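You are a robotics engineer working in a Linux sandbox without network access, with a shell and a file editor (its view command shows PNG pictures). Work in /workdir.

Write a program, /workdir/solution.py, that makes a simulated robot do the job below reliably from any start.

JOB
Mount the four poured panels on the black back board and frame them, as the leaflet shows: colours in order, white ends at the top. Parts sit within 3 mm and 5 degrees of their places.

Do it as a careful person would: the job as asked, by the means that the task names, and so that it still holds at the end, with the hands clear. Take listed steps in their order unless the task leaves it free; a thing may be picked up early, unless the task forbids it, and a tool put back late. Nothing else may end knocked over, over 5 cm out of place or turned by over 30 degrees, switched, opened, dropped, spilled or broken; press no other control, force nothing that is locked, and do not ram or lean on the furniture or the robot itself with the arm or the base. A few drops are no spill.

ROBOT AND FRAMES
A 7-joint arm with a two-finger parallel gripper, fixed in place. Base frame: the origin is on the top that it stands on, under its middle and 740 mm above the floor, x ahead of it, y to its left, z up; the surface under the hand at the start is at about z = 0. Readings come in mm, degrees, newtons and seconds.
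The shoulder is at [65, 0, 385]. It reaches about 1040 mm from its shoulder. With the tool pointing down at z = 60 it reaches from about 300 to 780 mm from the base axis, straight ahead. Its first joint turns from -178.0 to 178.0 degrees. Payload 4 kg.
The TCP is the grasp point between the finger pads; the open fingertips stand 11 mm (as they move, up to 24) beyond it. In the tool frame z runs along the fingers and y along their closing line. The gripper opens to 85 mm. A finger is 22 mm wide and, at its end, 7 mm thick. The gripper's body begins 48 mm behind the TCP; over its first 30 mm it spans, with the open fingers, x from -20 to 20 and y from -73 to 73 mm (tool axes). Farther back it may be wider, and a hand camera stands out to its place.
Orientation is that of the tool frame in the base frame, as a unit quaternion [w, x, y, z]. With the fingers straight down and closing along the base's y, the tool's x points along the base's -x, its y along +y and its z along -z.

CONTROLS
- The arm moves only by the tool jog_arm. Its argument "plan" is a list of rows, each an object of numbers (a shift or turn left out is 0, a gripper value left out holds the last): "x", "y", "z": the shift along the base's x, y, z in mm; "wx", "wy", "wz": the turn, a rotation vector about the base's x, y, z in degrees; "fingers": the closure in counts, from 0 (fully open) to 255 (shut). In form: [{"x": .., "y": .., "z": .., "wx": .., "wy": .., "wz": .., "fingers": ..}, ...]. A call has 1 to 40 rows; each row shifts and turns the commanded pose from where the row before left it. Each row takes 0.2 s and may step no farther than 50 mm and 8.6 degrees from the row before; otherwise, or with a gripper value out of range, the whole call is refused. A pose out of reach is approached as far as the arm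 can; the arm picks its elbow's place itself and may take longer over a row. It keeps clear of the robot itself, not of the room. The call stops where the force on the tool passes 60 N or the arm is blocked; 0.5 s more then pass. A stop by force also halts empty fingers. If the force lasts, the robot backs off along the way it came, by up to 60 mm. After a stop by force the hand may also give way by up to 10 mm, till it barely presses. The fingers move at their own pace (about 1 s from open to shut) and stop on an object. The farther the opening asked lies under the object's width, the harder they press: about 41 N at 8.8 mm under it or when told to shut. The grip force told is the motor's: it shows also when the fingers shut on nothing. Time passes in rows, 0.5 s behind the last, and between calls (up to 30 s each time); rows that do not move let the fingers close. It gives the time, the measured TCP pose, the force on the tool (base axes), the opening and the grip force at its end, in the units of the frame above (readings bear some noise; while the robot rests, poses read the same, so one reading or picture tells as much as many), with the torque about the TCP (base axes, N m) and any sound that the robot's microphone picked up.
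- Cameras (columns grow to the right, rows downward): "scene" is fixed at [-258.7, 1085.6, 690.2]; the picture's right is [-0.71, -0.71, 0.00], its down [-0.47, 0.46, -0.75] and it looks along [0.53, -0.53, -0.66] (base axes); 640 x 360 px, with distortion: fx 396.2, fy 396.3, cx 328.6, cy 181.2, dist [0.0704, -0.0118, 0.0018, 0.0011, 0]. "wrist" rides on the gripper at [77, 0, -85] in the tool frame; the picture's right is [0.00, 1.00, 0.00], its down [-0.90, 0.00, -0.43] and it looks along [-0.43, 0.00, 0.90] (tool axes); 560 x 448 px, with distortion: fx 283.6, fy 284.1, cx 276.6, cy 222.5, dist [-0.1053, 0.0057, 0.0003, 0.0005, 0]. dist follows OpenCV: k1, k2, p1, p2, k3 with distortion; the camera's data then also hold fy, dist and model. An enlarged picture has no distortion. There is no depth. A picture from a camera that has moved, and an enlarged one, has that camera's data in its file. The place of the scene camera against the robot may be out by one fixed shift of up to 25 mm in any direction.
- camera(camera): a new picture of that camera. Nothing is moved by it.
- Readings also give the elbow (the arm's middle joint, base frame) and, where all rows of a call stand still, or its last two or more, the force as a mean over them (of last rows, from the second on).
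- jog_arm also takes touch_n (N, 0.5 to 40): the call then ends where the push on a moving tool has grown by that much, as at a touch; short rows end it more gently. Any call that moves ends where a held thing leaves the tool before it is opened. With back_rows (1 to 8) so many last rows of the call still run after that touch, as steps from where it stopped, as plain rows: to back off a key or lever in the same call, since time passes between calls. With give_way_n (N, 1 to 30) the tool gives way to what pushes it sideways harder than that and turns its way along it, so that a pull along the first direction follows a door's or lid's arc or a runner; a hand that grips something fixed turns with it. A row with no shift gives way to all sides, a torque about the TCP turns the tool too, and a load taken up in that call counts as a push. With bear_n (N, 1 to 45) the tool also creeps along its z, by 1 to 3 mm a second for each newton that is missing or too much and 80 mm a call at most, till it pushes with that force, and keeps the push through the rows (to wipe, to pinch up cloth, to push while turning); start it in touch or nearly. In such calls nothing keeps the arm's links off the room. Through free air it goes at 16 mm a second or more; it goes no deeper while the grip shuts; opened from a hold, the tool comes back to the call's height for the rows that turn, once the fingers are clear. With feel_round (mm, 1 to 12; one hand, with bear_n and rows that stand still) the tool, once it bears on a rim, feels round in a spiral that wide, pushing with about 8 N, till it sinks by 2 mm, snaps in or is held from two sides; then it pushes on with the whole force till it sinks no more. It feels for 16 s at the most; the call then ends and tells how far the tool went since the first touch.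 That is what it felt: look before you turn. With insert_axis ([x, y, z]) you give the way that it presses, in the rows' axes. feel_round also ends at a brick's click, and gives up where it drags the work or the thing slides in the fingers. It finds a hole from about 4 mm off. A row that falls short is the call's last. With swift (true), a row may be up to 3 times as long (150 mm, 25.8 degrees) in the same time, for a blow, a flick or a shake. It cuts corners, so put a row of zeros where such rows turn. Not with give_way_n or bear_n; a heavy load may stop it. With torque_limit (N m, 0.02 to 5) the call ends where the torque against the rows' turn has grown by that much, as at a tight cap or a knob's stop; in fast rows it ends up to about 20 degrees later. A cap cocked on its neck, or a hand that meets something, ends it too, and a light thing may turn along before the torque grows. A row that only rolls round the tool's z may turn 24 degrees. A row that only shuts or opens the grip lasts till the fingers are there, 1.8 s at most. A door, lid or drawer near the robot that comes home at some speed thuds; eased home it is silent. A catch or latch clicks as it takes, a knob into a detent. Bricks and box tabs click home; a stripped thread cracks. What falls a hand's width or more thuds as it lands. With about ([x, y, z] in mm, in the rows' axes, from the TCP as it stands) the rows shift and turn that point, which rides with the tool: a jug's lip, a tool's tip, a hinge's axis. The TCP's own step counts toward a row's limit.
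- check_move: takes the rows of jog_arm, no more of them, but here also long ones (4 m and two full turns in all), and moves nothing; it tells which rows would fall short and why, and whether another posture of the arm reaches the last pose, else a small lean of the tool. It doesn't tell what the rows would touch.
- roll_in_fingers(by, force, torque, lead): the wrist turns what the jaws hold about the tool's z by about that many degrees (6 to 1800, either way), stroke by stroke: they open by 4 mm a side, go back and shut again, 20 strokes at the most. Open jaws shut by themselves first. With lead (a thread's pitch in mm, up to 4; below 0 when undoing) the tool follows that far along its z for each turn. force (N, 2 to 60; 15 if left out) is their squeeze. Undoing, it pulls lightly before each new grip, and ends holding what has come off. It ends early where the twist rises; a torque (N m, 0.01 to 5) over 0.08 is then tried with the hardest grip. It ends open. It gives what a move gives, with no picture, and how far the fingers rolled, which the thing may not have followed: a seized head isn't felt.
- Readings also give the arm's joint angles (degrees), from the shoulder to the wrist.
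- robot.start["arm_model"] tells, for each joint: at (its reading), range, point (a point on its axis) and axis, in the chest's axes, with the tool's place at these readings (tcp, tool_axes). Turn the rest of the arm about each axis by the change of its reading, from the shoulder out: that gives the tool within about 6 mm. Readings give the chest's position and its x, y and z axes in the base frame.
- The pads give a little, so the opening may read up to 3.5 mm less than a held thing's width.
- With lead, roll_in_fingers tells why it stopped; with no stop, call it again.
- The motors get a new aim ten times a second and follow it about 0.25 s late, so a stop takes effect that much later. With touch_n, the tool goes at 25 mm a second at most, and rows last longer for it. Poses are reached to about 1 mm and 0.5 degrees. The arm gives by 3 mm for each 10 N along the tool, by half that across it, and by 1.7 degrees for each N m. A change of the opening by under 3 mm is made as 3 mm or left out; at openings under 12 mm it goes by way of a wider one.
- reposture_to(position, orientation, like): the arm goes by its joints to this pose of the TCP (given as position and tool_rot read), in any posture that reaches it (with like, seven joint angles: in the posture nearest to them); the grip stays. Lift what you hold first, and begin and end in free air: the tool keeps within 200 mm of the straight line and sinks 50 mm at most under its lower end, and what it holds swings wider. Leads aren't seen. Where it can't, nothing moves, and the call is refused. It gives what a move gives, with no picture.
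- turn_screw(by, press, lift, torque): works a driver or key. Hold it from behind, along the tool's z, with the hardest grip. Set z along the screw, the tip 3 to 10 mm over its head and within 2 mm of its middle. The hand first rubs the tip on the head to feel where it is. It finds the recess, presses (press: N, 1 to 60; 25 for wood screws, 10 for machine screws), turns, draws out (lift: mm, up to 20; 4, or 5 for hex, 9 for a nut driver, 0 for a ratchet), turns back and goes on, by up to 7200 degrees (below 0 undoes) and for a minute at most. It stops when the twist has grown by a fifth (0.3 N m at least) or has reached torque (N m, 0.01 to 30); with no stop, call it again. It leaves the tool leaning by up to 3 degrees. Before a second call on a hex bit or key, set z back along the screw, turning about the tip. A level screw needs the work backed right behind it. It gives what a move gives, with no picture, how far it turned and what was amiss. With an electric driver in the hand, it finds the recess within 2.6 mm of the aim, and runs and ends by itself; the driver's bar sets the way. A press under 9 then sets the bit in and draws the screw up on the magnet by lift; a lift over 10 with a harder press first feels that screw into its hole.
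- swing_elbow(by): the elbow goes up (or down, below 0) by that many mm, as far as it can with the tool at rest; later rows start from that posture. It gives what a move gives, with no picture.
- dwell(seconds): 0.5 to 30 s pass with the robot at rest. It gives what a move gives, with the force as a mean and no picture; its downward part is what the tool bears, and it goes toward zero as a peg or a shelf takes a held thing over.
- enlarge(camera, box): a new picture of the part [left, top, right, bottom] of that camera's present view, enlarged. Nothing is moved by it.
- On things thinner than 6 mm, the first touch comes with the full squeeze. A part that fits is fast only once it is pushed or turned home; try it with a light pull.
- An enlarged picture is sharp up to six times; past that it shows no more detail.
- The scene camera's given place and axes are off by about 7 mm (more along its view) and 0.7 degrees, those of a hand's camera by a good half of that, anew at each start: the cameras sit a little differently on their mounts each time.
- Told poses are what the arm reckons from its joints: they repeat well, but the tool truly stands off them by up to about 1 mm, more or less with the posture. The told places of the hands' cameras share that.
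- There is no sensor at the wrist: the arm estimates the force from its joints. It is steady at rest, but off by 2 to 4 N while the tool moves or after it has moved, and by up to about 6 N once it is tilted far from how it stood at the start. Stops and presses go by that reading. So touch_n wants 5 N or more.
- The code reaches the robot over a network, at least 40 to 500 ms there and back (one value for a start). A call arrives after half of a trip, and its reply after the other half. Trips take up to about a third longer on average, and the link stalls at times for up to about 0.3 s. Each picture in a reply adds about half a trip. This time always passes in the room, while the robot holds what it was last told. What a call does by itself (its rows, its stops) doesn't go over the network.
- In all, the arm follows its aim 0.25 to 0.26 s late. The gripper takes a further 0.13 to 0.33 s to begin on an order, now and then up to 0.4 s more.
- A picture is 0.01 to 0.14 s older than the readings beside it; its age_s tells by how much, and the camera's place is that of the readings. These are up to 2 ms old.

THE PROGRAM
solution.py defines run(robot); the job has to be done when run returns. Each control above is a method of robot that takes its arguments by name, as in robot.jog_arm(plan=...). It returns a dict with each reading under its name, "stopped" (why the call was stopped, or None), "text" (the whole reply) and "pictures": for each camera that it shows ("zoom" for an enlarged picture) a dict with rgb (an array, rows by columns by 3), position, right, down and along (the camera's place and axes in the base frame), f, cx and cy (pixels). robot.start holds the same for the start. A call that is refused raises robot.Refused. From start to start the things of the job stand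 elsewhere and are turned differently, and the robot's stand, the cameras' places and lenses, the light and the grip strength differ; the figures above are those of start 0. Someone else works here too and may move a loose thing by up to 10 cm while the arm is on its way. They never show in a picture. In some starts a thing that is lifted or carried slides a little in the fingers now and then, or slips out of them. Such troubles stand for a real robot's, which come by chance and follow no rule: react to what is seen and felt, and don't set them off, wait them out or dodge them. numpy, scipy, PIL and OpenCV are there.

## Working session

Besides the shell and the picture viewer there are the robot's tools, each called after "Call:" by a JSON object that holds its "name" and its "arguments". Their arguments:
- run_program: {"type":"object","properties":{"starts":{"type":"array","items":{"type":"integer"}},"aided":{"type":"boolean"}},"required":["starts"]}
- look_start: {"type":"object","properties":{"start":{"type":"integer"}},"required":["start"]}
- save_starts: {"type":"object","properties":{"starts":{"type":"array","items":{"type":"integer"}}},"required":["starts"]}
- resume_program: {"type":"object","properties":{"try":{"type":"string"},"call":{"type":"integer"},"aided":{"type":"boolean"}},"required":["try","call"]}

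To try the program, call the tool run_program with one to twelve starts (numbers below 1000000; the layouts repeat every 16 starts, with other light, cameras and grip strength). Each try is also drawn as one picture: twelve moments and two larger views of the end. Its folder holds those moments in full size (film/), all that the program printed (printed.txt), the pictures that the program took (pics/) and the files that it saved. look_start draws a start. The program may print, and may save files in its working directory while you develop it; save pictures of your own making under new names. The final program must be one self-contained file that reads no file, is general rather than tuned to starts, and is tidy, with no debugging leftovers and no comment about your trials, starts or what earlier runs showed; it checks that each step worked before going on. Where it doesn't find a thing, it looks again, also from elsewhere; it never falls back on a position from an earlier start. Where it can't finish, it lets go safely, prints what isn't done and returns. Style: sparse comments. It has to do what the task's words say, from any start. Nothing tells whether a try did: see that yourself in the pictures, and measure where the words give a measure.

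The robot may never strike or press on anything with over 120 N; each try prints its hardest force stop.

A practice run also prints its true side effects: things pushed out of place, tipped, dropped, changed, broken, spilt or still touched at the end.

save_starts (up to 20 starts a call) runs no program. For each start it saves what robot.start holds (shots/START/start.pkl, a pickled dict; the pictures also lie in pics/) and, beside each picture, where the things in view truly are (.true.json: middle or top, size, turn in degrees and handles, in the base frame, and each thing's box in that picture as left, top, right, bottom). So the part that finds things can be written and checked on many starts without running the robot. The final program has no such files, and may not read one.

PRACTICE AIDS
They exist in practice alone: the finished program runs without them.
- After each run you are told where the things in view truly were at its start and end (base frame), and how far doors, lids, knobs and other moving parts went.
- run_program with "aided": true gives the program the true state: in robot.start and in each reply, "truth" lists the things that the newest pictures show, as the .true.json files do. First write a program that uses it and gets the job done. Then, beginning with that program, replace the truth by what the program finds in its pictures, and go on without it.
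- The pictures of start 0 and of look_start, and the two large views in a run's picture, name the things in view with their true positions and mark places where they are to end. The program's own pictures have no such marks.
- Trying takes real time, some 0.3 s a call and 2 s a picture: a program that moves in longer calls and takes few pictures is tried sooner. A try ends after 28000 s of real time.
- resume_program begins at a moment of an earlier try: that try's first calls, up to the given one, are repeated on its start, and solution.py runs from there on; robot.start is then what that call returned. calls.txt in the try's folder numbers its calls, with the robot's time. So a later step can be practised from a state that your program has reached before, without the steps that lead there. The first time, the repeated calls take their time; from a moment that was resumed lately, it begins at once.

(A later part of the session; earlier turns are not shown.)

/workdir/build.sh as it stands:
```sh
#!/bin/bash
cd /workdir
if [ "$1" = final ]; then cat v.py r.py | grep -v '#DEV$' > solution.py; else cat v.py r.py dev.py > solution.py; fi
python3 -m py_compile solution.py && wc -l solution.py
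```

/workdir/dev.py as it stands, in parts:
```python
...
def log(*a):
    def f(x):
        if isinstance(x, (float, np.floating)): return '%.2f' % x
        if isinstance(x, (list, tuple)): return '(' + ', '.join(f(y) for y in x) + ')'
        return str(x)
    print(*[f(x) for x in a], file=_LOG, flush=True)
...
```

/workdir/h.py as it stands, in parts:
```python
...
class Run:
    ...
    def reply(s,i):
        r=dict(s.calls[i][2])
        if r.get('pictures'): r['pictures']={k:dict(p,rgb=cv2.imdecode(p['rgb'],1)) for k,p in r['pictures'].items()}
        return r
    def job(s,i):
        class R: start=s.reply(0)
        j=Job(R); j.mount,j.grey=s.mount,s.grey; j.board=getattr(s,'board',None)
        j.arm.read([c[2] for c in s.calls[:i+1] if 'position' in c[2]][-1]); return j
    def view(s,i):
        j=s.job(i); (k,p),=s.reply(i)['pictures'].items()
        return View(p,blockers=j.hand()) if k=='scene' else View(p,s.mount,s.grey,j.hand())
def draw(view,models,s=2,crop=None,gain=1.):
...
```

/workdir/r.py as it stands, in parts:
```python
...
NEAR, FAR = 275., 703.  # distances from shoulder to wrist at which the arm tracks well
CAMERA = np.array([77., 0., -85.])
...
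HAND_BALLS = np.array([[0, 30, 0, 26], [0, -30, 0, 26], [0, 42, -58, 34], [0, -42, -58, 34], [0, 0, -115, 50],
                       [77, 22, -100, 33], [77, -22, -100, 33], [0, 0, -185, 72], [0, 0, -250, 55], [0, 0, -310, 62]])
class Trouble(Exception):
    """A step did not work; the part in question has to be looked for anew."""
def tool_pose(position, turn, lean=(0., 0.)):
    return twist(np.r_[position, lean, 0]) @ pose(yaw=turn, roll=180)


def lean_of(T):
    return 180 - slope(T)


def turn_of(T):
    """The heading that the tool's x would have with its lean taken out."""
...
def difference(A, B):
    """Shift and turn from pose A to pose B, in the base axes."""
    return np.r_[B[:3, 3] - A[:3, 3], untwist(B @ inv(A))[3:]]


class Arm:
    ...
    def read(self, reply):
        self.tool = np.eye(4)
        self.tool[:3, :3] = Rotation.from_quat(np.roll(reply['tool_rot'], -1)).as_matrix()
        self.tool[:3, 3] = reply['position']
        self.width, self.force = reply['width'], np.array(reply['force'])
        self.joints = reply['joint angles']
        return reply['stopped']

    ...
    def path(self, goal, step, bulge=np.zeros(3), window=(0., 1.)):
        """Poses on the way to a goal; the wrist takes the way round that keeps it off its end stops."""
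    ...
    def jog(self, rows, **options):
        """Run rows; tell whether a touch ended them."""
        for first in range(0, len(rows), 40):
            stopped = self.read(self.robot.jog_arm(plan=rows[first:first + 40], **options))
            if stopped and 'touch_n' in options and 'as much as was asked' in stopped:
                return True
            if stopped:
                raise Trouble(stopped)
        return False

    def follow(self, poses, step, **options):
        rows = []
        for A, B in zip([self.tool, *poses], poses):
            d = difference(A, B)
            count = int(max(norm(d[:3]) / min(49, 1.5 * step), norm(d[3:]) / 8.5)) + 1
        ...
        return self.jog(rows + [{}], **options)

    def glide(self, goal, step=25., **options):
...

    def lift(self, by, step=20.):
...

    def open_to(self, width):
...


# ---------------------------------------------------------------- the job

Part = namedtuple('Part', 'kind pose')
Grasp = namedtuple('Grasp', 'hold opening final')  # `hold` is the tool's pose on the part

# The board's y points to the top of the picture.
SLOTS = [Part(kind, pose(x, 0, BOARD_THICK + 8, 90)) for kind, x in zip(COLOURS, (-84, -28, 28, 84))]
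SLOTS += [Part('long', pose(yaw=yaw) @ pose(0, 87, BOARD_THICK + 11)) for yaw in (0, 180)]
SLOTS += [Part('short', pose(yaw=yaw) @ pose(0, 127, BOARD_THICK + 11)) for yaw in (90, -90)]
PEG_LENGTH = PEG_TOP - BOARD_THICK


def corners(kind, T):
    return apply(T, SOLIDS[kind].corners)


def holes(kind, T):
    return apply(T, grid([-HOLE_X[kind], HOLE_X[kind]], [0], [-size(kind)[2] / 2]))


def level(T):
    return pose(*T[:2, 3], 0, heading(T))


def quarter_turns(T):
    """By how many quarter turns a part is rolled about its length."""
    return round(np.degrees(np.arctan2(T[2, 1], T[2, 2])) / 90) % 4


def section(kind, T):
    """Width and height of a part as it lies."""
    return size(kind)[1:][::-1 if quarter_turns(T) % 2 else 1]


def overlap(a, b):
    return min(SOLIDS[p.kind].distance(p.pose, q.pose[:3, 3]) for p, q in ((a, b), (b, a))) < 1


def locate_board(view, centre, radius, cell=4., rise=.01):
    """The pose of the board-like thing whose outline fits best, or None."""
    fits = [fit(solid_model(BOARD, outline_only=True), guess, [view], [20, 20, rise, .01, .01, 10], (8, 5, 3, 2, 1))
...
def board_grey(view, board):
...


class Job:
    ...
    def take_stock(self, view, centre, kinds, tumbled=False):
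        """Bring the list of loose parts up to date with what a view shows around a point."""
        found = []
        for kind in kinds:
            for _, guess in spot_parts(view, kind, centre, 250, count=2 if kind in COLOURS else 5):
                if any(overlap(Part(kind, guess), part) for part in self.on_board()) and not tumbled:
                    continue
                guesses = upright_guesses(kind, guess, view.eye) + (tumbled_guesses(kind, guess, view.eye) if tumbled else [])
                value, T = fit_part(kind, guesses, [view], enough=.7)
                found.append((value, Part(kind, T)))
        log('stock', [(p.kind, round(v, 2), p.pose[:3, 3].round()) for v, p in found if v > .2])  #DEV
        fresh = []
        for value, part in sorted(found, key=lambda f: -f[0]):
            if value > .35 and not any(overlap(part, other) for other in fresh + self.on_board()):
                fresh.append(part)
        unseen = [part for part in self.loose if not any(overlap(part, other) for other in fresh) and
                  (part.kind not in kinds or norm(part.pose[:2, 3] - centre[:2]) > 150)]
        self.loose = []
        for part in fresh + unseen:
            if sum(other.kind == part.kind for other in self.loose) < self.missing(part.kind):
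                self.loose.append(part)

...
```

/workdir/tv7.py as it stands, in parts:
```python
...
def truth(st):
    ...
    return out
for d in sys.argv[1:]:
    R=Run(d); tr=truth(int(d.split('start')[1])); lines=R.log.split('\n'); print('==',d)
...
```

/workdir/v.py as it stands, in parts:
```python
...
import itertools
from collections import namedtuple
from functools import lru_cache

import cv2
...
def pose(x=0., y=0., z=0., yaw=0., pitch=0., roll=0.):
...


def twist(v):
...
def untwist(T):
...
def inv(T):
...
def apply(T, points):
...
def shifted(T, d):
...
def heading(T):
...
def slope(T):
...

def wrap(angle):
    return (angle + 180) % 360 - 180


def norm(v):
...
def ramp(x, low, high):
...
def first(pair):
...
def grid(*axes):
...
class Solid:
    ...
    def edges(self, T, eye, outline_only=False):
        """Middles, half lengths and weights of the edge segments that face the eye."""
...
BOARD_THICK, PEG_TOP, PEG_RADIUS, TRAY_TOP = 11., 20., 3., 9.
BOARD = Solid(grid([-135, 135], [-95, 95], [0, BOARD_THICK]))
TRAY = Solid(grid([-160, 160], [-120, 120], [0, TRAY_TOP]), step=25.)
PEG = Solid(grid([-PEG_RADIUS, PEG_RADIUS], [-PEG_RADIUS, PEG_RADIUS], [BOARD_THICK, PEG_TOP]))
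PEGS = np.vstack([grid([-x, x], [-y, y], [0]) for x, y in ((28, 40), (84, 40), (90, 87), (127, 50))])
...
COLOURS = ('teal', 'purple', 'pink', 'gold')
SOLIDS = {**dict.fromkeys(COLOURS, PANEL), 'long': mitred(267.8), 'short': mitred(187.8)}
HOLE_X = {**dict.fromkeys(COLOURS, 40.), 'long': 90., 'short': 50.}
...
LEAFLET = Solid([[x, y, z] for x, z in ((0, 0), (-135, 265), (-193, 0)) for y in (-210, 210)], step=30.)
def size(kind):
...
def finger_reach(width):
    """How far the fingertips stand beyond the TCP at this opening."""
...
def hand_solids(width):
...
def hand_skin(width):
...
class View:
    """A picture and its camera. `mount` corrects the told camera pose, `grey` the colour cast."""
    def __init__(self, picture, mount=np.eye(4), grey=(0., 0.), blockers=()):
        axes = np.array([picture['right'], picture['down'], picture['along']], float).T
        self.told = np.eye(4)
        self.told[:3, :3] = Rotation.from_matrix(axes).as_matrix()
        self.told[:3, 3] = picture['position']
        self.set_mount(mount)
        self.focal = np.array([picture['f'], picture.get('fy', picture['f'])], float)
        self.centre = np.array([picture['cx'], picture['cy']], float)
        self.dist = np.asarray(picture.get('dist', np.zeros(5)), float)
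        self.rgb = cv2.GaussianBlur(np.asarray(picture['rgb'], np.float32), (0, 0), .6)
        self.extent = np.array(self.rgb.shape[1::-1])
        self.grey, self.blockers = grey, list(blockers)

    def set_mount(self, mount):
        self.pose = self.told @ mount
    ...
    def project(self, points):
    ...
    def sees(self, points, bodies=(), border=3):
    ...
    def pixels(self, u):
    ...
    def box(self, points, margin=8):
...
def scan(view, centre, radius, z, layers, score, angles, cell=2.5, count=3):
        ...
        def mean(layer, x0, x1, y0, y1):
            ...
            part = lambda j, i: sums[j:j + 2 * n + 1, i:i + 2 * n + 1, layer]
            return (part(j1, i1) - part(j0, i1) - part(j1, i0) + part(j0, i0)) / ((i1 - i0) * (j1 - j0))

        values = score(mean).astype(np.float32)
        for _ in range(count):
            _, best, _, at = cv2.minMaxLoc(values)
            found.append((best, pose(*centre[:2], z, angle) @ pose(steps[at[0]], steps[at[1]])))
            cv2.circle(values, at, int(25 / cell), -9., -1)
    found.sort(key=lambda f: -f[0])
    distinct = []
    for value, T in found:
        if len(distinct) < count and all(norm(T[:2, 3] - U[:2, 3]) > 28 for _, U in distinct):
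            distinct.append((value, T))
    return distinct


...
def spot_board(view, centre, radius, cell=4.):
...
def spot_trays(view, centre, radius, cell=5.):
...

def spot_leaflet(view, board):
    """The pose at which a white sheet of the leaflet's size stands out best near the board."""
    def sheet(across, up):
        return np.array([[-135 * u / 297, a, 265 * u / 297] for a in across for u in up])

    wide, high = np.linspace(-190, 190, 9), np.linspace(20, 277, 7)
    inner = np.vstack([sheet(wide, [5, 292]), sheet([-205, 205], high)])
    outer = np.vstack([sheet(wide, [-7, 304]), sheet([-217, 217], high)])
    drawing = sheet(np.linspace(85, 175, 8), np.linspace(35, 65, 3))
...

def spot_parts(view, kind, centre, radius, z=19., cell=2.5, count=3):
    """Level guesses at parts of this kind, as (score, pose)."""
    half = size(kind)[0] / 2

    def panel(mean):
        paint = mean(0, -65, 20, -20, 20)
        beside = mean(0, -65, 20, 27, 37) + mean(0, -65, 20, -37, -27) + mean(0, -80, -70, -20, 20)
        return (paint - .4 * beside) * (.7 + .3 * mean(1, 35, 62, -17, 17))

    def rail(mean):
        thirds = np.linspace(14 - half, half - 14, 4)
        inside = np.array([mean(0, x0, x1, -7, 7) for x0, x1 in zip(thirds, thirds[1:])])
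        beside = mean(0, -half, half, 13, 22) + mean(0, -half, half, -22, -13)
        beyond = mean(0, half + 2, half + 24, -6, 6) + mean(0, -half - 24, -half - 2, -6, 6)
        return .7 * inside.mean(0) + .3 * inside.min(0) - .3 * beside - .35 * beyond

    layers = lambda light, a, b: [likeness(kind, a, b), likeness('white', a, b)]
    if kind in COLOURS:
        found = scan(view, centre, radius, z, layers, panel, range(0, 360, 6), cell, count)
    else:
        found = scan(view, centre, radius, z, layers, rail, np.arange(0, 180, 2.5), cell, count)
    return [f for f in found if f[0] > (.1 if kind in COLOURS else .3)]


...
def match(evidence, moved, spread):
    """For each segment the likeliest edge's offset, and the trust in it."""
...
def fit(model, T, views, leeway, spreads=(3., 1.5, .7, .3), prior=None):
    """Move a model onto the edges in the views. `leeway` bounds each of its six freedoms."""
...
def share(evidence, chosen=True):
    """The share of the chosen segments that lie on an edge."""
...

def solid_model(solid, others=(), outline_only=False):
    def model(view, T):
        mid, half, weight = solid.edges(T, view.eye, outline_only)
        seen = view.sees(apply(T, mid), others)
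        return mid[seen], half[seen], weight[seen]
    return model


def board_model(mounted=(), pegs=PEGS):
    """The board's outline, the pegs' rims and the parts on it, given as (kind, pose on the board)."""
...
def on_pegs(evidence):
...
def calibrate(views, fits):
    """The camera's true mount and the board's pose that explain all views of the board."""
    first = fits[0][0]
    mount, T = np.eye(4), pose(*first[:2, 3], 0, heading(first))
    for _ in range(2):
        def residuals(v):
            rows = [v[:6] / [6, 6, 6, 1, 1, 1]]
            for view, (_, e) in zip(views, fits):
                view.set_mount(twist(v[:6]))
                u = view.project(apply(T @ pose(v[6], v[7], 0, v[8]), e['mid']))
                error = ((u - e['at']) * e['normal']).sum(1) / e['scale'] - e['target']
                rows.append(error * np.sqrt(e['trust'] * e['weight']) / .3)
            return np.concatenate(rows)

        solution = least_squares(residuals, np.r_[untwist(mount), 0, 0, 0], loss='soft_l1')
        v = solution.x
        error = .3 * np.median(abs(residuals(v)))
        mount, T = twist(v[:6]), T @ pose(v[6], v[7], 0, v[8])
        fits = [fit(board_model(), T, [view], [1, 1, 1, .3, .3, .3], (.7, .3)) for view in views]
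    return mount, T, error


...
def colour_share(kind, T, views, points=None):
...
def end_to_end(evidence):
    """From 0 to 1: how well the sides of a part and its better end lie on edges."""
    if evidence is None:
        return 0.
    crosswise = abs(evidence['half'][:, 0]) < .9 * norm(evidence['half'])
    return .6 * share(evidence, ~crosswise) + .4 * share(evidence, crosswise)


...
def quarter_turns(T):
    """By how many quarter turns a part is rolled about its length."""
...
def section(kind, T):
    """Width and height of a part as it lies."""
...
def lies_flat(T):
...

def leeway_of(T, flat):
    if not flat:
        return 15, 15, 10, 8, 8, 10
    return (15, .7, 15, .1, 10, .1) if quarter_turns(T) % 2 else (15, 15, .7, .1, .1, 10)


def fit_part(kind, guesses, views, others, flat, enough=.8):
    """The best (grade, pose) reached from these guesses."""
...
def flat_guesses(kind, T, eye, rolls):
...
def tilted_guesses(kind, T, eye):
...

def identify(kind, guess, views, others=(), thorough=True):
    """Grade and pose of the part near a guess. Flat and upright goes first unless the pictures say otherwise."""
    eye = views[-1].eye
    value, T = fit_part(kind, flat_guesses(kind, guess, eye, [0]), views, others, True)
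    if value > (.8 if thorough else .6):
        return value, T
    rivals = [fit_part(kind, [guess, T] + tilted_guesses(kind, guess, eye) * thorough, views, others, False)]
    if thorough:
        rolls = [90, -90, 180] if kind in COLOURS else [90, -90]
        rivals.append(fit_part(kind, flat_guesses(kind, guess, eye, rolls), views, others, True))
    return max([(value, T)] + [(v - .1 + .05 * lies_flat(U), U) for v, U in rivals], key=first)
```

View /workdir/t1.png

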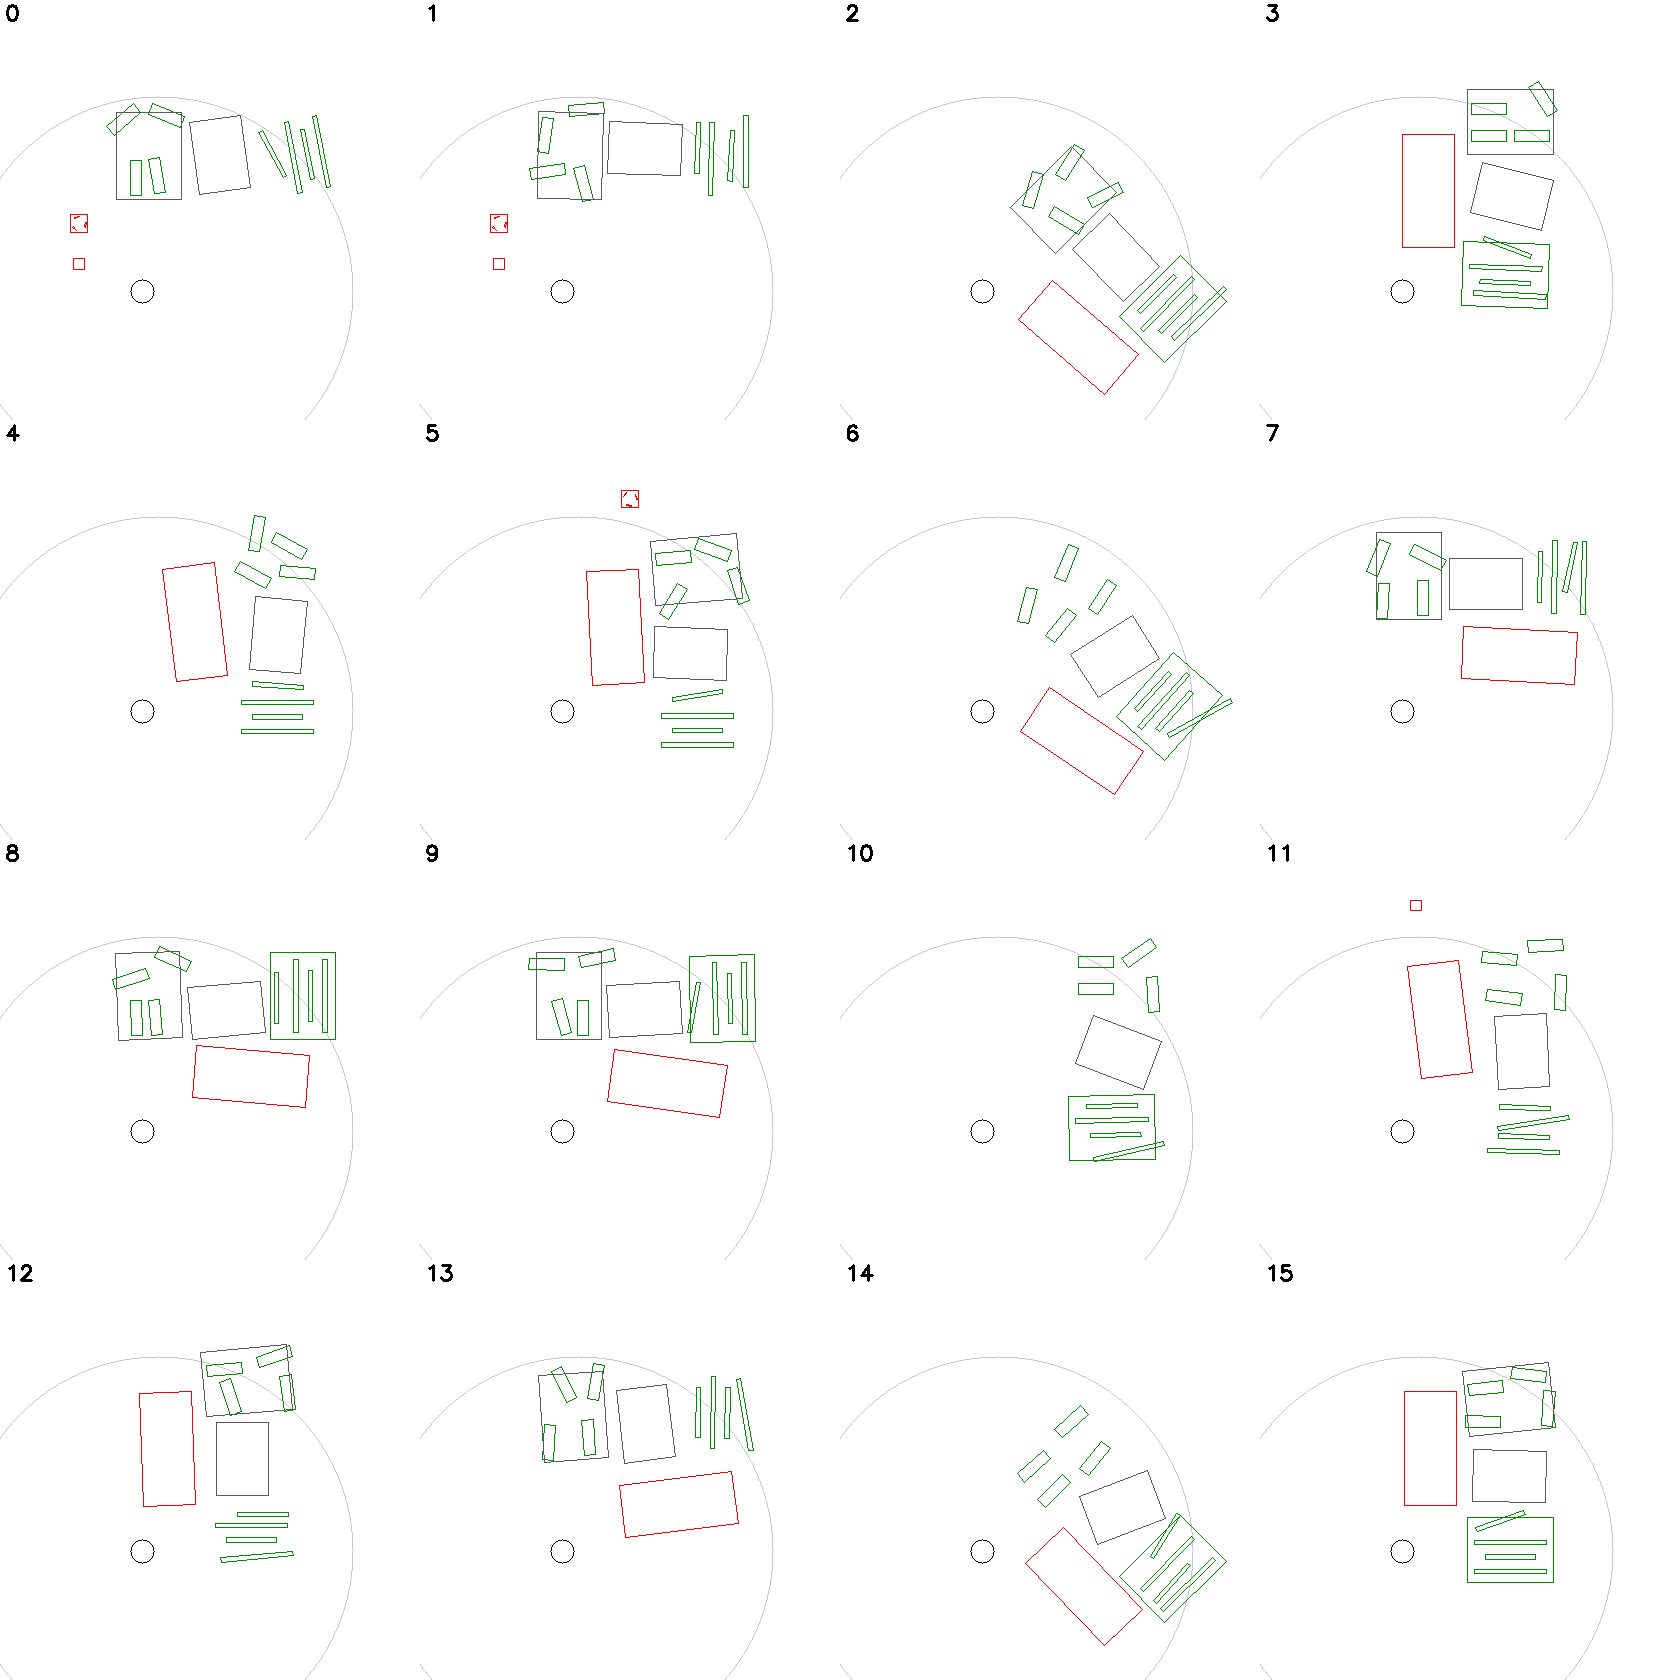

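```bash
cd /workdir && python3 - <<'EOF'
import json,numpy as np
for s in range(16):
    th=json.load(open('shots/%d/pics/000_scene.true.json'%s))['things']; cam=json.load(open('shots/%d/pics/000_scene.json'%s))
    b=[t for t in th if 'back board' in t['name']][0]; a=np.radians(b['yaw']); y=np.array([-np.sin(a),np.cos(a)])
    d=np.array(b['centre'][:2])-cam['position'][:2]; d/=np.linalg.norm(d)
    lf=[t for t in th if t['size'][2]>240 and t['size'][0]>150]
    print(s,b['yaw'],'y.away %.2f'%(y@d), 'y.fromrobot %.2f'%(y@b['centre'][:2]/np.linalg.norm(b['centre'][:2])), [(t['name'],t['yaw']) for t in lf], [k for k in b if k not in('name','centre','size','yaw','tilt','foot_top_z','box')])
EOF
```

```text
Traceback (most recent call last):
  File "<stdin>", line 6, in <module>
KeyError: 'size'
```

Call:
{"name": "look_start", "arguments": {"start": 13}}

```text
clock: 0.0
position: [165.2, 428.6, 330.2]
tool_rot: [0.0, 0.0, 1.0, -0.001]
force: [0.0, 0.0, 0.0]
ft_torque: [0.0, 0.0, 0.0]
width: 85.2
grasp_force: 0.1
joint angles: [72.3, 22.3, -5.3, 93.2, 2.2, 64.7, 101.9]
elbow: [112.9, 149.8, 774.0]
chest position: [0.0, -0.1, 384.8]
chest axes: [[1.0, -0.0002, 0.0], [0.0002, 1.0, 0.0], [0.0, 0.0, 1.0]]
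pictures: runs/012_start13/pics/000_scene.png, runs/012_start13/pics/000_wrist.png
```

```bash
cd /workdir && python3 - <<'EOF'
import json,numpy as np
for s in range(16):
    th=[t for t in json.load(open('shots/%d/pics/000_scene.true.json'%s))['things'] if 'size' in t]; cam=json.load(open('shots/%d/pics/000_scene.json'%s))
    b=[t for t in th if 'back board' in t['name']][0]; a=np.radians(b['yaw']); y=np.array([-np.sin(a),np.cos(a)])
    d=np.array(b['centre'][:2])-cam['position'][:2]; d/=np.linalg.norm(d)
    lf=[t for t in th if t['size'][2]>240 and t['size'][0]>150]
    print(s,b['yaw'],'y.away %.2f'%(y@d), 'y.fromrobot %.2f'%(y@b['centre'][:2]/np.linalg.norm(b['centre'][:2])), [(t['name'],t['yaw']) for t in lf], [k for k in b if k not in('name','centre','size','yaw','tilt','foot_top_z','box')])
print([t for t in json.load(open('shots/13/pics/000_scene.true.json'))['things'] if 'size' not in t])
EOF
```

```text
0 -82.0 y.away 0.58 y.fromrobot 0.61 [] []
1 178.0 y.away 0.50 y.fromrobot -0.88 [] []
2 134.0 y.away 0.61 y.fromrobot -0.87 [('picture leaflet', 139.0)] []
3 166.0 y.away 0.89 y.fromrobot -0.82 [('picture leaflet', 90.0)] []
4 -95.0 y.away -0.15 y.fromrobot 0.83 [('picture leaflet', 97.0)] []
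5 -2.0 y.away -0.93 y.fromrobot 0.44 [('picture leaflet', 93.0)] []
6 -148.0 y.away 0.99 y.fromrobot 0.17 [('picture leaflet', 146.0)] []
7 180.0 y.away 0.67 y.fromrobot -0.83 [('picture leaflet', 177.0)] []
8 -175.0 y.away 0.68 y.fromrobot -0.77 [('picture leaflet', 175.0)] []
9 -177.0 y.away 0.88 y.fromrobot -0.80 [('picture leaflet', 172.0)] []
10 159.0 y.away 0.98 y.fromrobot -0.78 [] []
11 93.0 y.away 0.47 y.fromrobot -0.86 [('picture leaflet', 97.0)] []
12 90.0 y.away 0.38 y.fromrobot -0.74 [('picture leaflet', 92.0)] []
13 -83.0 y.away 0.86 y.fromrobot 0.65 [('picture leaflet', -173.0)] []
14 -159.0 y.away 0.96 y.fromrobot 0.07 [('picture leaflet', 134.0)] []
15 179.0 y.away 0.68 y.fromrobot -0.59 [('picture leaflet', 90.0)] []
[]
```

View /workdir/runs/012_start13/pics/000_scene.png

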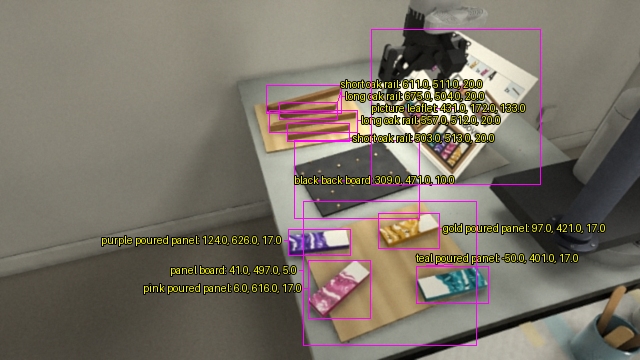

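```bash
cd /workdir && python3 - <<'EOF'
from h import *
ims=[]
for d in ('011_start4','011_start5'):
    R=Run(d); z=[i for i,c in enumerate(R.calls) if c[0]=='enlarge'][:4]
    for i in z[:3]:
        v=R.view(i); im=(255*(np.clip(v.rgb/110,0,1))**.7).astype(np.uint8); ims.append(cv2.resize(im,(640,int(640*im.shape[0]/im.shape[1]))))
h=max(len(i) for i in ims); ims=[np.pad(i,((0,h-len(i)),(0,0),(0,0))) for i in ims]
cv2.imwrite('t1.png',np.vstack([np.hstack(ims[:3]),np.hstack(ims[3:])])[...,::-1])
EOF
ls runs/00[2-7]*/pics | head -60
```

```text
runs/002_start1/pics:
000_scene.json
000_scene.png
000_wrist.json
000_wrist.png

runs/003_start3/pics:
000_scene.json
000_scene.png
000_wrist.json
000_wrist.png
001_zoom.json
001_zoom.png
002_zoom.json
002_zoom.png
003_zoom.json
003_zoom.png
004_zoom.json
004_zoom.png
005_zoom.json
005_zoom.png
006_zoom.json
006_zoom.png
007_zoom.json
007_zoom.png
008_zoom.json
008_zoom.png
010_wrist.json
010_wrist.png

runs/004_start4/pics:
000_scene.json
000_scene.png
000_wrist.json
000_wrist.png
005_wrist.json
005_wrist.png
006_zoom.json
006_zoom.png
009_wrist.json
009_wrist.png
010_zoom.json
010_zoom.png
014_wrist.json
014_wrist.png
015_zoom.json
015_zoom.png
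016_zoom.json
016_zoom.png
017_zoom.json
017_zoom.png
018_zoom.json
018_zoom.png
019_zoom.json
019_zoom.png
023_wrist.json
023_wrist.png
024_zoom.json
024_zoom.png
027_wrist.json
```

View /workdir/t1.png

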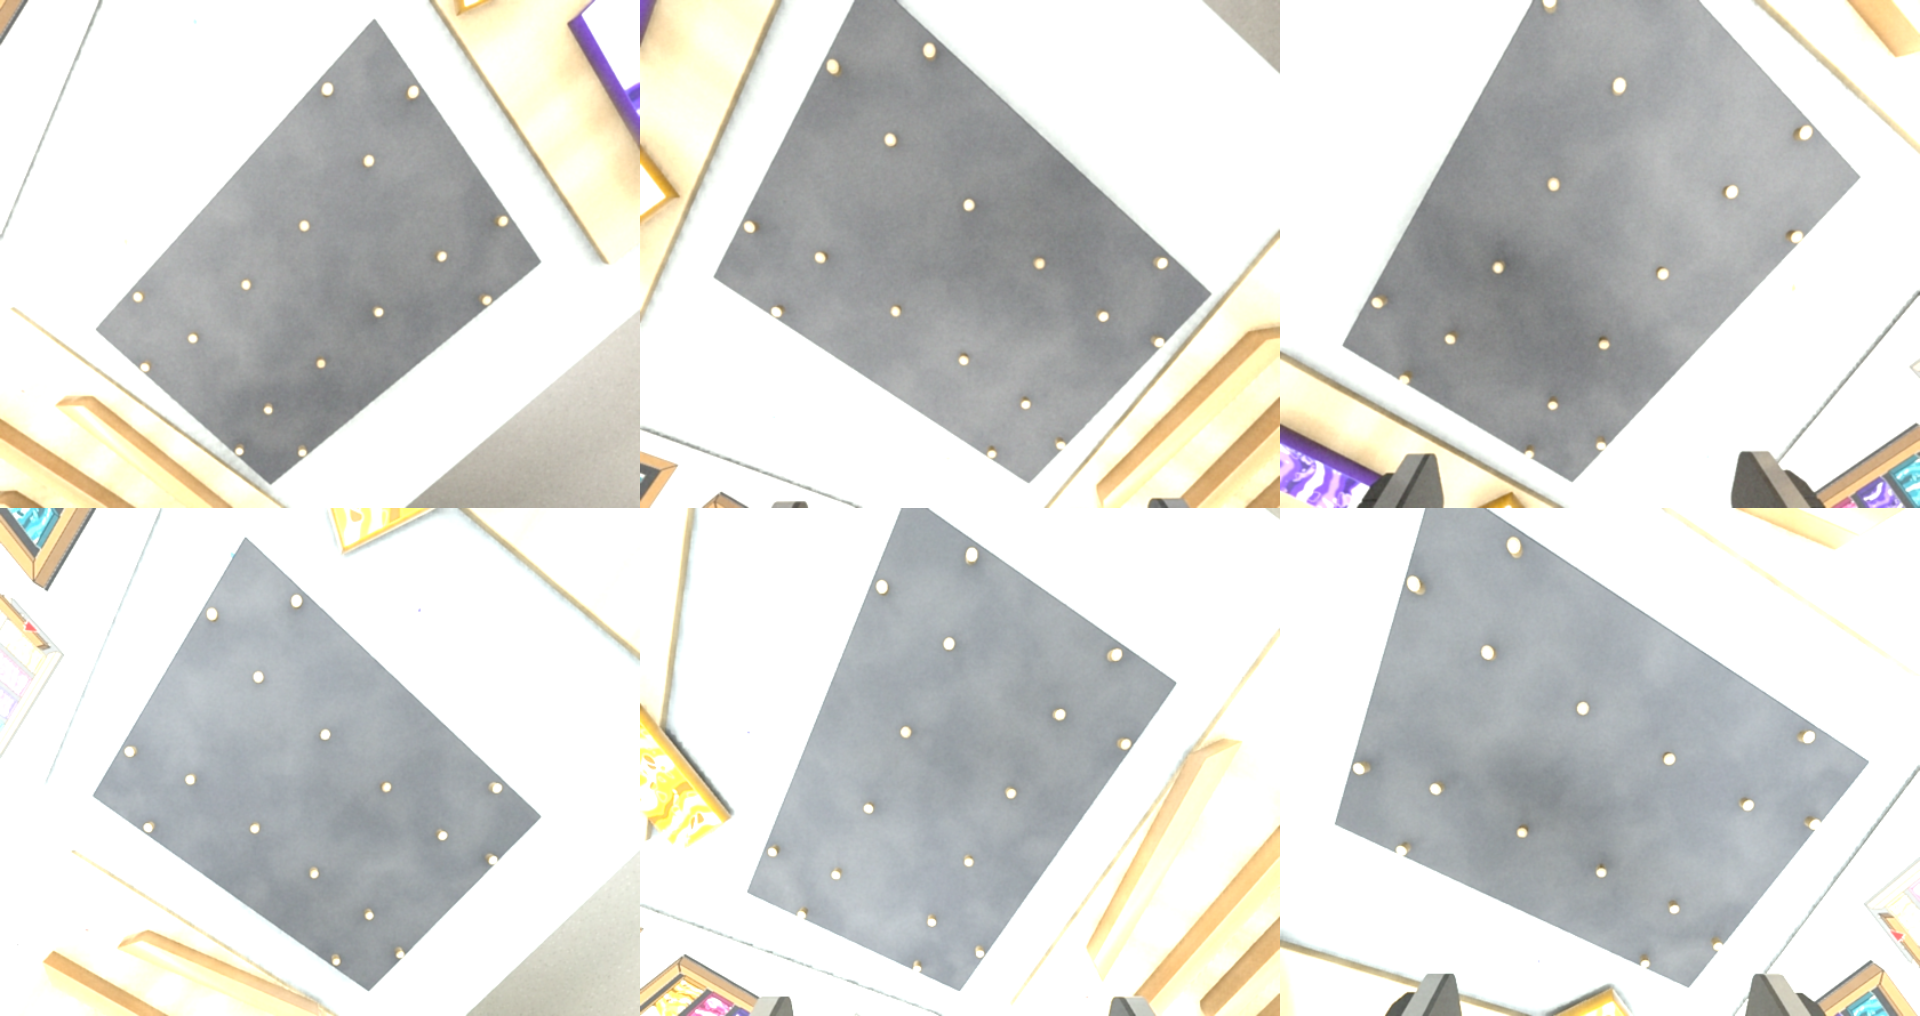

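```bash
cd /workdir && python3 - <<'EOF'
import json
from h import *
ims=[]
for s in range(16):
    st=pickle.load(open('shots/%d/start.pkl'%s,'rb')); v=View(st['pictures']['scene'])
    B=locate_board(v,(400,330),520,5.) if 0 else None
    th=[t for t in json.load(open('shots/%d/pics/000_scene.true.json'%s))['things'] if 'size' in t]
    b=[t for t in th if 'back board' in t['name']][0]; B=pose(*b['centre'][:2],0,b['yaw']); v.grey=board_grey(v,B)
    val,L=spot_leaflet(v,B)
    a,u=np.meshgrid(np.linspace(-210,210,420),np.linspace(297,0,297))
    P=apply(L,np.dstack([-135*u/297,a,265*u/297])); im=v.pixels(v.project(P)).clip(0,255).astype(np.uint8)
    cv2.putText(im,'%d %.2f'%(s,val),(5,20),0,.6,(255,0,0),2); ims.append(im)
cv2.imwrite('t1.png',np.vstack([np.hstack(ims[i:i+4]) for i in range(0,16,4)])[...,::-1])
EOF
```

```text
(no output)
```

View /workdir/t1.png

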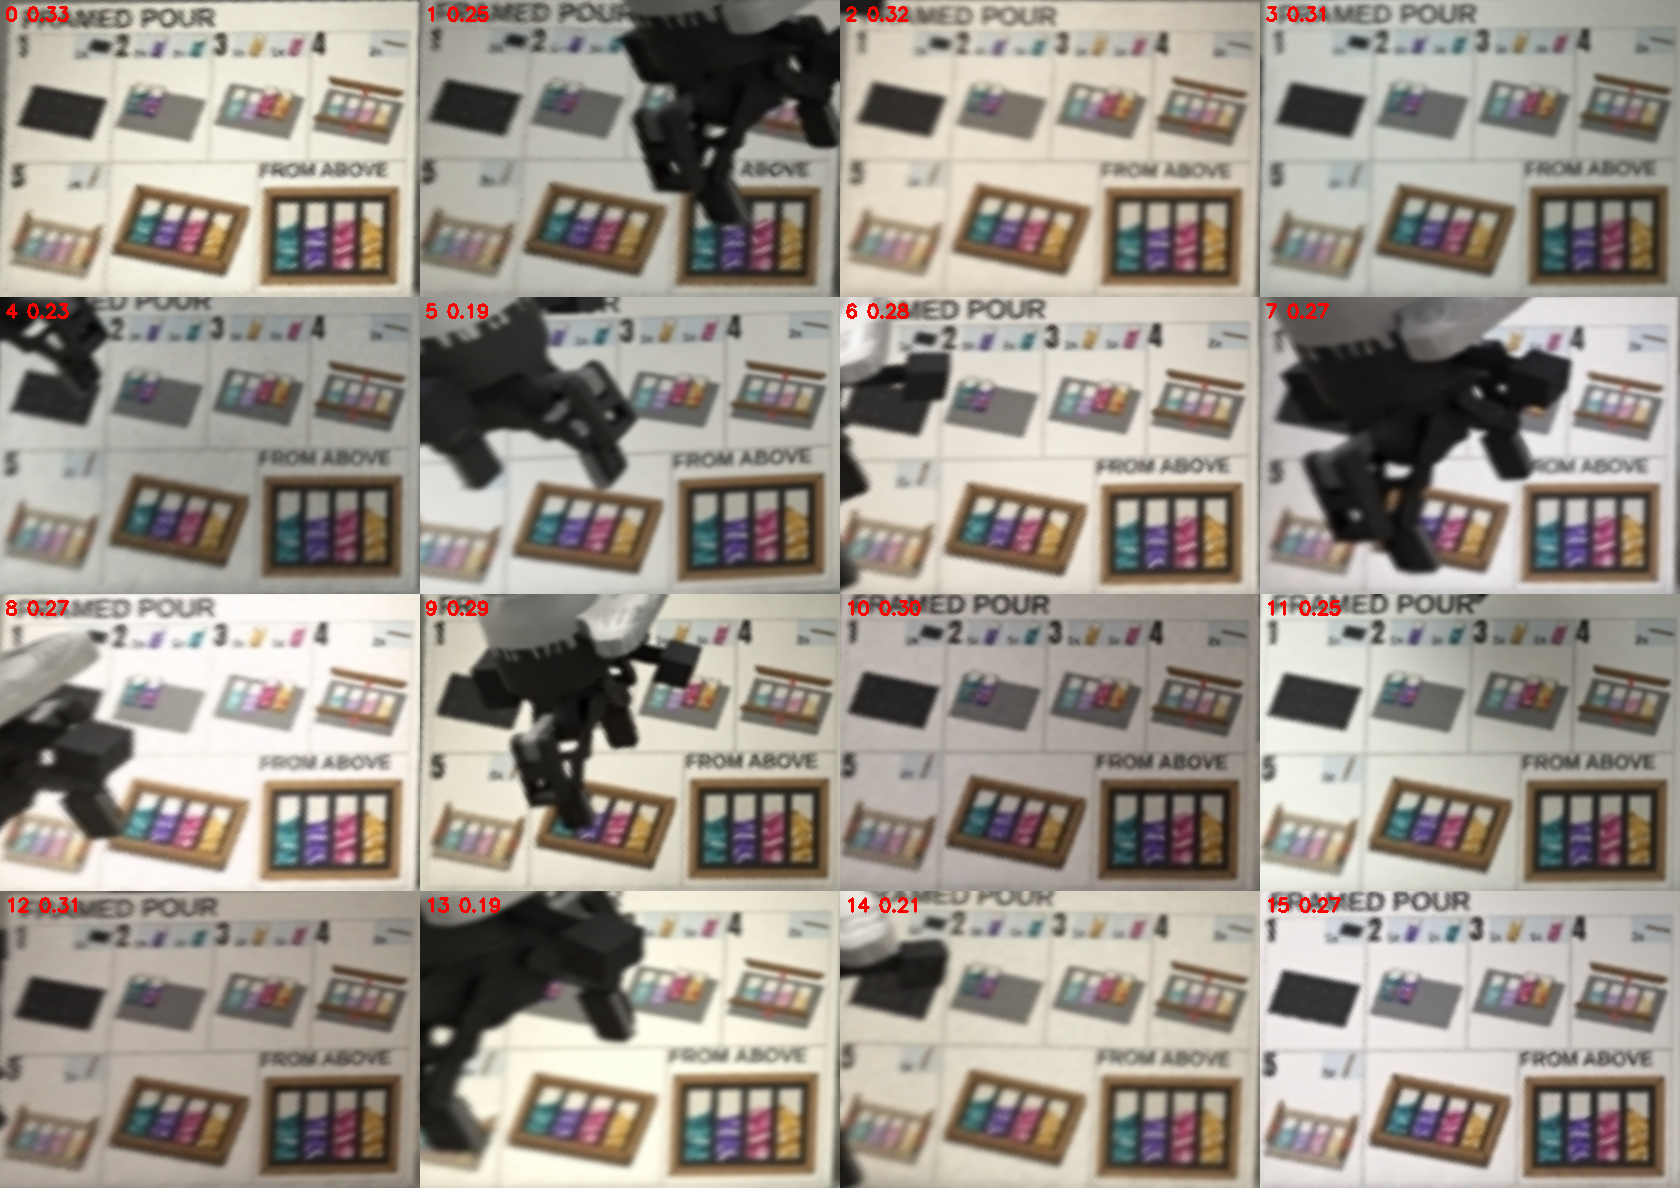

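```bash
cd /workdir && python3 - <<'EOF'
s=open('v.py').read()

# leaflet: optional comparison with the known pose
old=s[s.index("def spot_leaflet("):s.index("def spot_parts(")]
new='''def spot_leaflet(view, board, known=None):
    """Where a white sheet of the leaflet's size stands out near the board; the known pose unless it has moved."""
    def sheet(across, up):
        return np.array([[-135 * u / 297, a, 265 * u / 297] for a in across for u in up])

    wide, high = np.linspace(-190, 190, 9), np.linspace(20, 277, 7)
    inner = np.vstack([sheet(wide, [5, 292]), sheet([-205, 205], high)])
    outer = np.vstack([sheet(wide, [-7, 304]), sheet([-217, 217], high)])
    drawing = sheet(np.linspace(85, 175, 8), np.linspace(35, 65, 3))

    def best(candidates):
        turn = np.exp(1j * np.radians(candidates[:, 2:]))

        def tones(points):
            flat = candidates[:, :1] + 1j * candidates[:, 1:2] + turn * (points[:, 0] + 1j * points[:, 1])
            return view.tones(np.dstack([flat.real, flat.imag, 0 * flat.real + points[:, 2]]))

        light, a, b = tones(inner)
        value = np.clip(light - tones(outer)[0], -.2, .25).mean(1) - .3 * ramp(np.hypot(a, b), .15, .3).mean(1)
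        value += .1 * ramp(np.hypot(*tones(drawing)[1:]), .15, .4).mean(1)
        return value.max(), candidates[value.argmax()]

    steps = np.arange(-500, 501, 10)
    places = grid(steps, steps)
    found = []
    for yaw in range(0, 360, 4):
        behind, aside = (places @ pose(yaw=yaw + 180)[:2, :2]).T
        near = places[(behind > 60) & (behind < 420) & (abs(aside) < 320)] + board[:2, 3]
        facing = (view.eye[:2] - near.mean(0)) @ pose(yaw=yaw)[:2, 0] > 0
        if facing and (known is None or abs(wrap(yaw - heading(known))) < 45):
            found.append(best(np.c_[near, np.full(len(near), yaw)]))
    fine = grid(range(-12, 13, 3), range(-12, 13, 3), range(-4, 5))
    value, (x, y, yaw) = max((best(at + fine) for _, at in sorted(found, key=first)[-6:]), key=first)
    needed = .13 if known is None else max(.13, best(np.r_[known[:2, 3], heading(known)] + fine)[0] + .04)
    log('leaflet %.2f needed %.2f' % (value, needed), x, y, yaw)  #DEV
    return pose(x, y, 0, yaw) if value > needed else known


'''
s=s.replace(old,new)

old=s[s.index("def identify("):]
new='''def identify(kind, guess, views, others=(), thorough=True):
    """Grade and pose of the part near a guess. Flat and upright goes first unless the pictures say otherwise."""
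    def lying(near, rolls):
        return fit_part(kind, flat_guesses(kind, near, eye, rolls), views, others, True)

    eye = views[-1].eye
    value, T = lying(guess, [0])
    if value > (.8 if thorough else .6):
        return value, T
    free, U = fit_part(kind, [guess, T] + tilted_guesses(kind, guess, eye) * thorough, views, others, False)
    rivals = [(value, T), (free - .1, U), lying(U, [0])]
    for near in (guess, U) * thorough:
        rolled, V = lying(near, [90, -90, 180] if kind in COLOURS else [90, -90])
        rivals.append((rolled - .05, V))
    return max(rivals, key=first)


def holes(kind, T):
    return apply(T, grid([-HOLE_X[kind], HOLE_X[kind]], [0], [-size(kind)[2] / 2]))


def hole_darkness(kind, T, view):
    """How much darker than the wood beside them both holes look; None if the view does not show them."""
    centres = holes(kind, T)
    rays = view.eye - centres
    if (rays @ -T[:3, 2] / norm(rays)).min() < .3 or not view.sees(centres).all():
        return None
    inside, beside = ((view.tones(centres[:, None] + grid(xs, [-1, 0, 1], [0]) @ T[:3, :3].T)[0]).mean(1)
                      for xs in ([-1.5, 0, 1.5], [-10, -7, 7, 10]))
    return (beside - inside).min()


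def holes_down(kind, T, views):
    """Of the two poses that a rail's shape leaves open, the one that agrees with where its holes are seen."""
    def support(U):
        seen = [darkness for darkness in (hole_darkness(kind, U, view) for view in views) if darkness is not None]
        log('holes', seen)  #DEV
        return max(seen) - .15 if seen else 0

    return max(T, T @ pose(pitch=180), key=support)
'''
s=s.replace(old,new)
s=s.replace("found.sort(key=lambda f: -f[0])","found.sort(key=first, reverse=True)")
s=s.replace('''    first = fits[0][0]
    mount, T = np.eye(4), pose(*first[:2, 3], 0, heading(first))
''','''    mount, T = np.eye(4), level(fits[-1][0])
''')
s=s.replace('''def wrap(angle):''','''def level(T):
    return pose(*T[:2, 3], 0, heading(T))


def wrap(angle):''')
s=s.replace('''    """From 0 to 1: how well the sides of a part and its better end lie on edges."""''','''    """From 0 to 1: how well the sides and the ends of a part lie on edges."""''')
s=s.replace('''def leeway_of(T, flat):
    if not flat:
        return 15, 15, 10, 8, 8, 10
    return (15, .7, 15, .1, 10, .1) if quarter_turns(T) % 2 else (15, 15, .7, .1, .1, 10)
''','''def rolled(leeway, turns):
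    """A leeway for an upright part, in the axes of one that is rolled by so many quarter turns."""
    return np.take(leeway, [0, 2, 1, 3, 5, 4] if turns % 2 else range(6))


def leeway_of(T, flat):
    return rolled((15, 15, .7, .1, .1, 10), quarter_turns(T)) if flat else (15, 15, 10, 8, 8, 10)
''')
s=s.replace('''        rolled, V = lying(near, [90, -90, 180] if kind in COLOURS else [90, -90])
        rivals.append((rolled - .05, V))''','''        tumbled, V = lying(near, [90, -90, 180] if kind in COLOURS else [90, -90])
        rivals.append((tumbled - .05, V))''')
open('v.py','w').write(s)

r=open('r.py').read()
head=r[:r.index("# ---------------------------------------------------------------- the job")]
head=head.replace('''def lean_of(T):
    return 180 - slope(T)


''','')
head=head.replace('''            stopped = self.read(self.robot.jog_arm(plan=rows[first:first + 40], **options))''','''            stopped = self.read(self.robot.jog_arm(plan=rows[start:start + 40], **options))''').replace("for first in range(0, len(rows), 40):","for start in range(0, len(rows), 40):")
head=head.replace('''        self.width, self.force = reply['width'], np.array(reply['force'])
        self.joints = reply['joint angles']
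''','''        self.width, self.joints = reply['width'], reply['joint angles']
''')
body='''# ---------------------------------------------------------------- the job

Part = namedtuple('Part', 'kind pose')
Grasp = namedtuple('Grasp', 'hold opening purpose')  # `hold` is the tool's pose on the part

# In the leaflet's order. The board's y points to the top of the picture.
SLOTS = [Part(kind, pose(x, 0, BOARD_THICK + 8, 90)) for kind, x in zip(COLOURS, (-84, -28, 28, 84))]
SLOTS += [Part('long', pose(yaw=yaw) @ pose(0, 87, BOARD_THICK + 11)) for yaw in (0, 180)]
SLOTS += [Part('short', pose(yaw=yaw) @ pose(0, 127, BOARD_THICK + 11)) for yaw in (90, -90)]
PEG_LENGTH = PEG_TOP - BOARD_THICK
TIP_OVER = 65.  # a rail that is set down rolled this far settles on its next face


def corners(kind, T):
    return apply(T, SOLIDS[kind].corners)


def overlap(a, b):
    return min(SOLIDS[p.kind].distance(p.pose, q.pose[:3, 3]) for p, q in ((a, b), (b, a))) < 1


def seated(kind, T, place):
    """Whether a part's holes are down over the pegs of this place."""
    miss = holes(kind, T) - holes(kind, place)
    return norm(miss[:, :2]).max() < 4.5 and miss[:, 2].max() < 4


def pad_axis(grip):
    """Which of a held part's axes runs from pad to pad."""
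    return 1 + np.argmax(abs(grip[1, 1:3]))


def squared(grip, width):
    """The grip once the pads have turned and centred the part."""
    across = grip[:3, pad_axis(grip)]
    axis = np.cross(across, [0, np.sign(across[1]), 0])
    pads = pose(z=finger_reach(width) - 6)
    T = pads @ twist(np.r_[0, 0, 0, np.degrees(axis / np.sinc(np.arcsin(norm(axis)) / np.pi))]) @ inv(pads) @ grip
    return shifted(T, (0, -T[1, 3], 0))


def locate_board(view, centre, radius, cell=4., rise=.01):
    """The pose of the board-like thing whose outline fits best, or None."""
    fits = [fit(solid_model(BOARD, outline_only=True), guess, [view], [20, 20, rise, .01, .01, 10], (8, 5, 3, 2, 1))
            for guess in spot_board(view, centre, radius, cell) if norm(guess[:2, 3]) > 280]
    T, evidence = best_fit(fits) if fits else (None, None)
    log('locate_board', [(U[:2, 3], round(heading(U)), round(share(e), 2)) for U, e in fits][:2])  #DEV
    return level(T) if share(evidence) > .5 else None


def board_grey(view, board):
    points = apply(board, grid(range(-110, 111, 10), range(-70, 71, 10), [BOARD_THICK]))
    points = points[view.sees(points)]
    return tuple(view.grey + np.median(view.tones(points)[1:], axis=1)) if len(points) else view.grey


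class Job:
    def __init__(self, robot):
        self.robot, self.arm = robot, Arm(robot)
        self.optics = {camera: (np.eye(4), (0., 0.)) for camera in ('scene', 'wrist')}  # mount and colour cast
        self.board, self.leaflet, self.trays = None, None, []
        self.loose = []  # poses in the base frame
        self.mounted = []  # poses on the board
        self.held, self.first_grip = None, None  # poses in the tool frame
        self.failed_grasps = []
        self.last_seen, self.board_lost = None, False

    # ------------------------------------------------------------ pictures

    def view(self, camera='wrist', box=None):
        if box is None:
            picture = self.robot.camera(camera=camera)['pictures'][camera]
        else:
            picture = self.robot.enlarge(camera=camera, box=box)['pictures']['zoom']
        hand = [(solid, self.arm.tool) for solid in hand_solids(round(self.arm.width))]
        return View(picture, *self.optics[camera], hand)

    def look_at(self, point, distance, roll=0., aside=0.):
        """Bring the wrist camera over a point, leaning the hand no more than the reach asks."""
        bearing = self.arm.bearing(point)
        options = []
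        for turn, lean, nearer in grid([roll, 0], range(0, 51, 5), [0, 40, 80]):
            T = tool_pose(np.zeros(3), bearing + turn, -lean * pose(yaw=bearing)[:2, 1])
            T[:3, 3] = point - T[:3, :3] @ (CAMERA + [0, aside, 0] + (distance - nearer) * np.array([-.17, 0, .985]))
            cost = abs(turn - roll) + lean + nearer / 2 + 5 * max(0, -self.margin(T)) + 5 * max(0, 100 - T[2, 3])
            options.append((cost, T))
        self.travel(min(options, key=first)[1])
        return self.view()

    # ------------------------------------------------------------ keeping clear

    def on_board(self):
        return [Part(kind, self.board @ place) for kind, place in self.mounted]

    def in_hand(self):
        return Part(self.held.kind, self.arm.tool @ self.held.pose)

    def bodies(self):
        return [(SOLIDS[kind], T) for kind, T in self.on_board() + self.loose]

    def margin(self, T, load=None):
        """How much room a tool pose leaves to the leaflet and to the end of the reach."""
        room = [self.arm.slack(T)]
        if self.leaflet is not None:
            room.append((LEAFLET.distance(self.leaflet, apply(T, HAND_BALLS[:, :3])) - HAND_BALLS[:, 3]).min() - 18)
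            if load:
                room.append(LEAFLET.distance(self.leaflet, corners(load.kind, T @ load.pose)).min() - 25)
        return min(room)

    def clearance(self, points):
        """The points' least distance from the table and from all that lies on it."""
        things = self.bodies() + [(TRAY, T) for T in self.trays] + [(BOARD, self.board)]
        if BOARD.distance(self.board, points).min() < 20:
            things += [(PEG, self.board @ pose(*at)) for at in PEGS]
        return min(points[:, 2].min(), *(solid.distance(T, points).min() for solid, T in things))

    def travel(self, goal):
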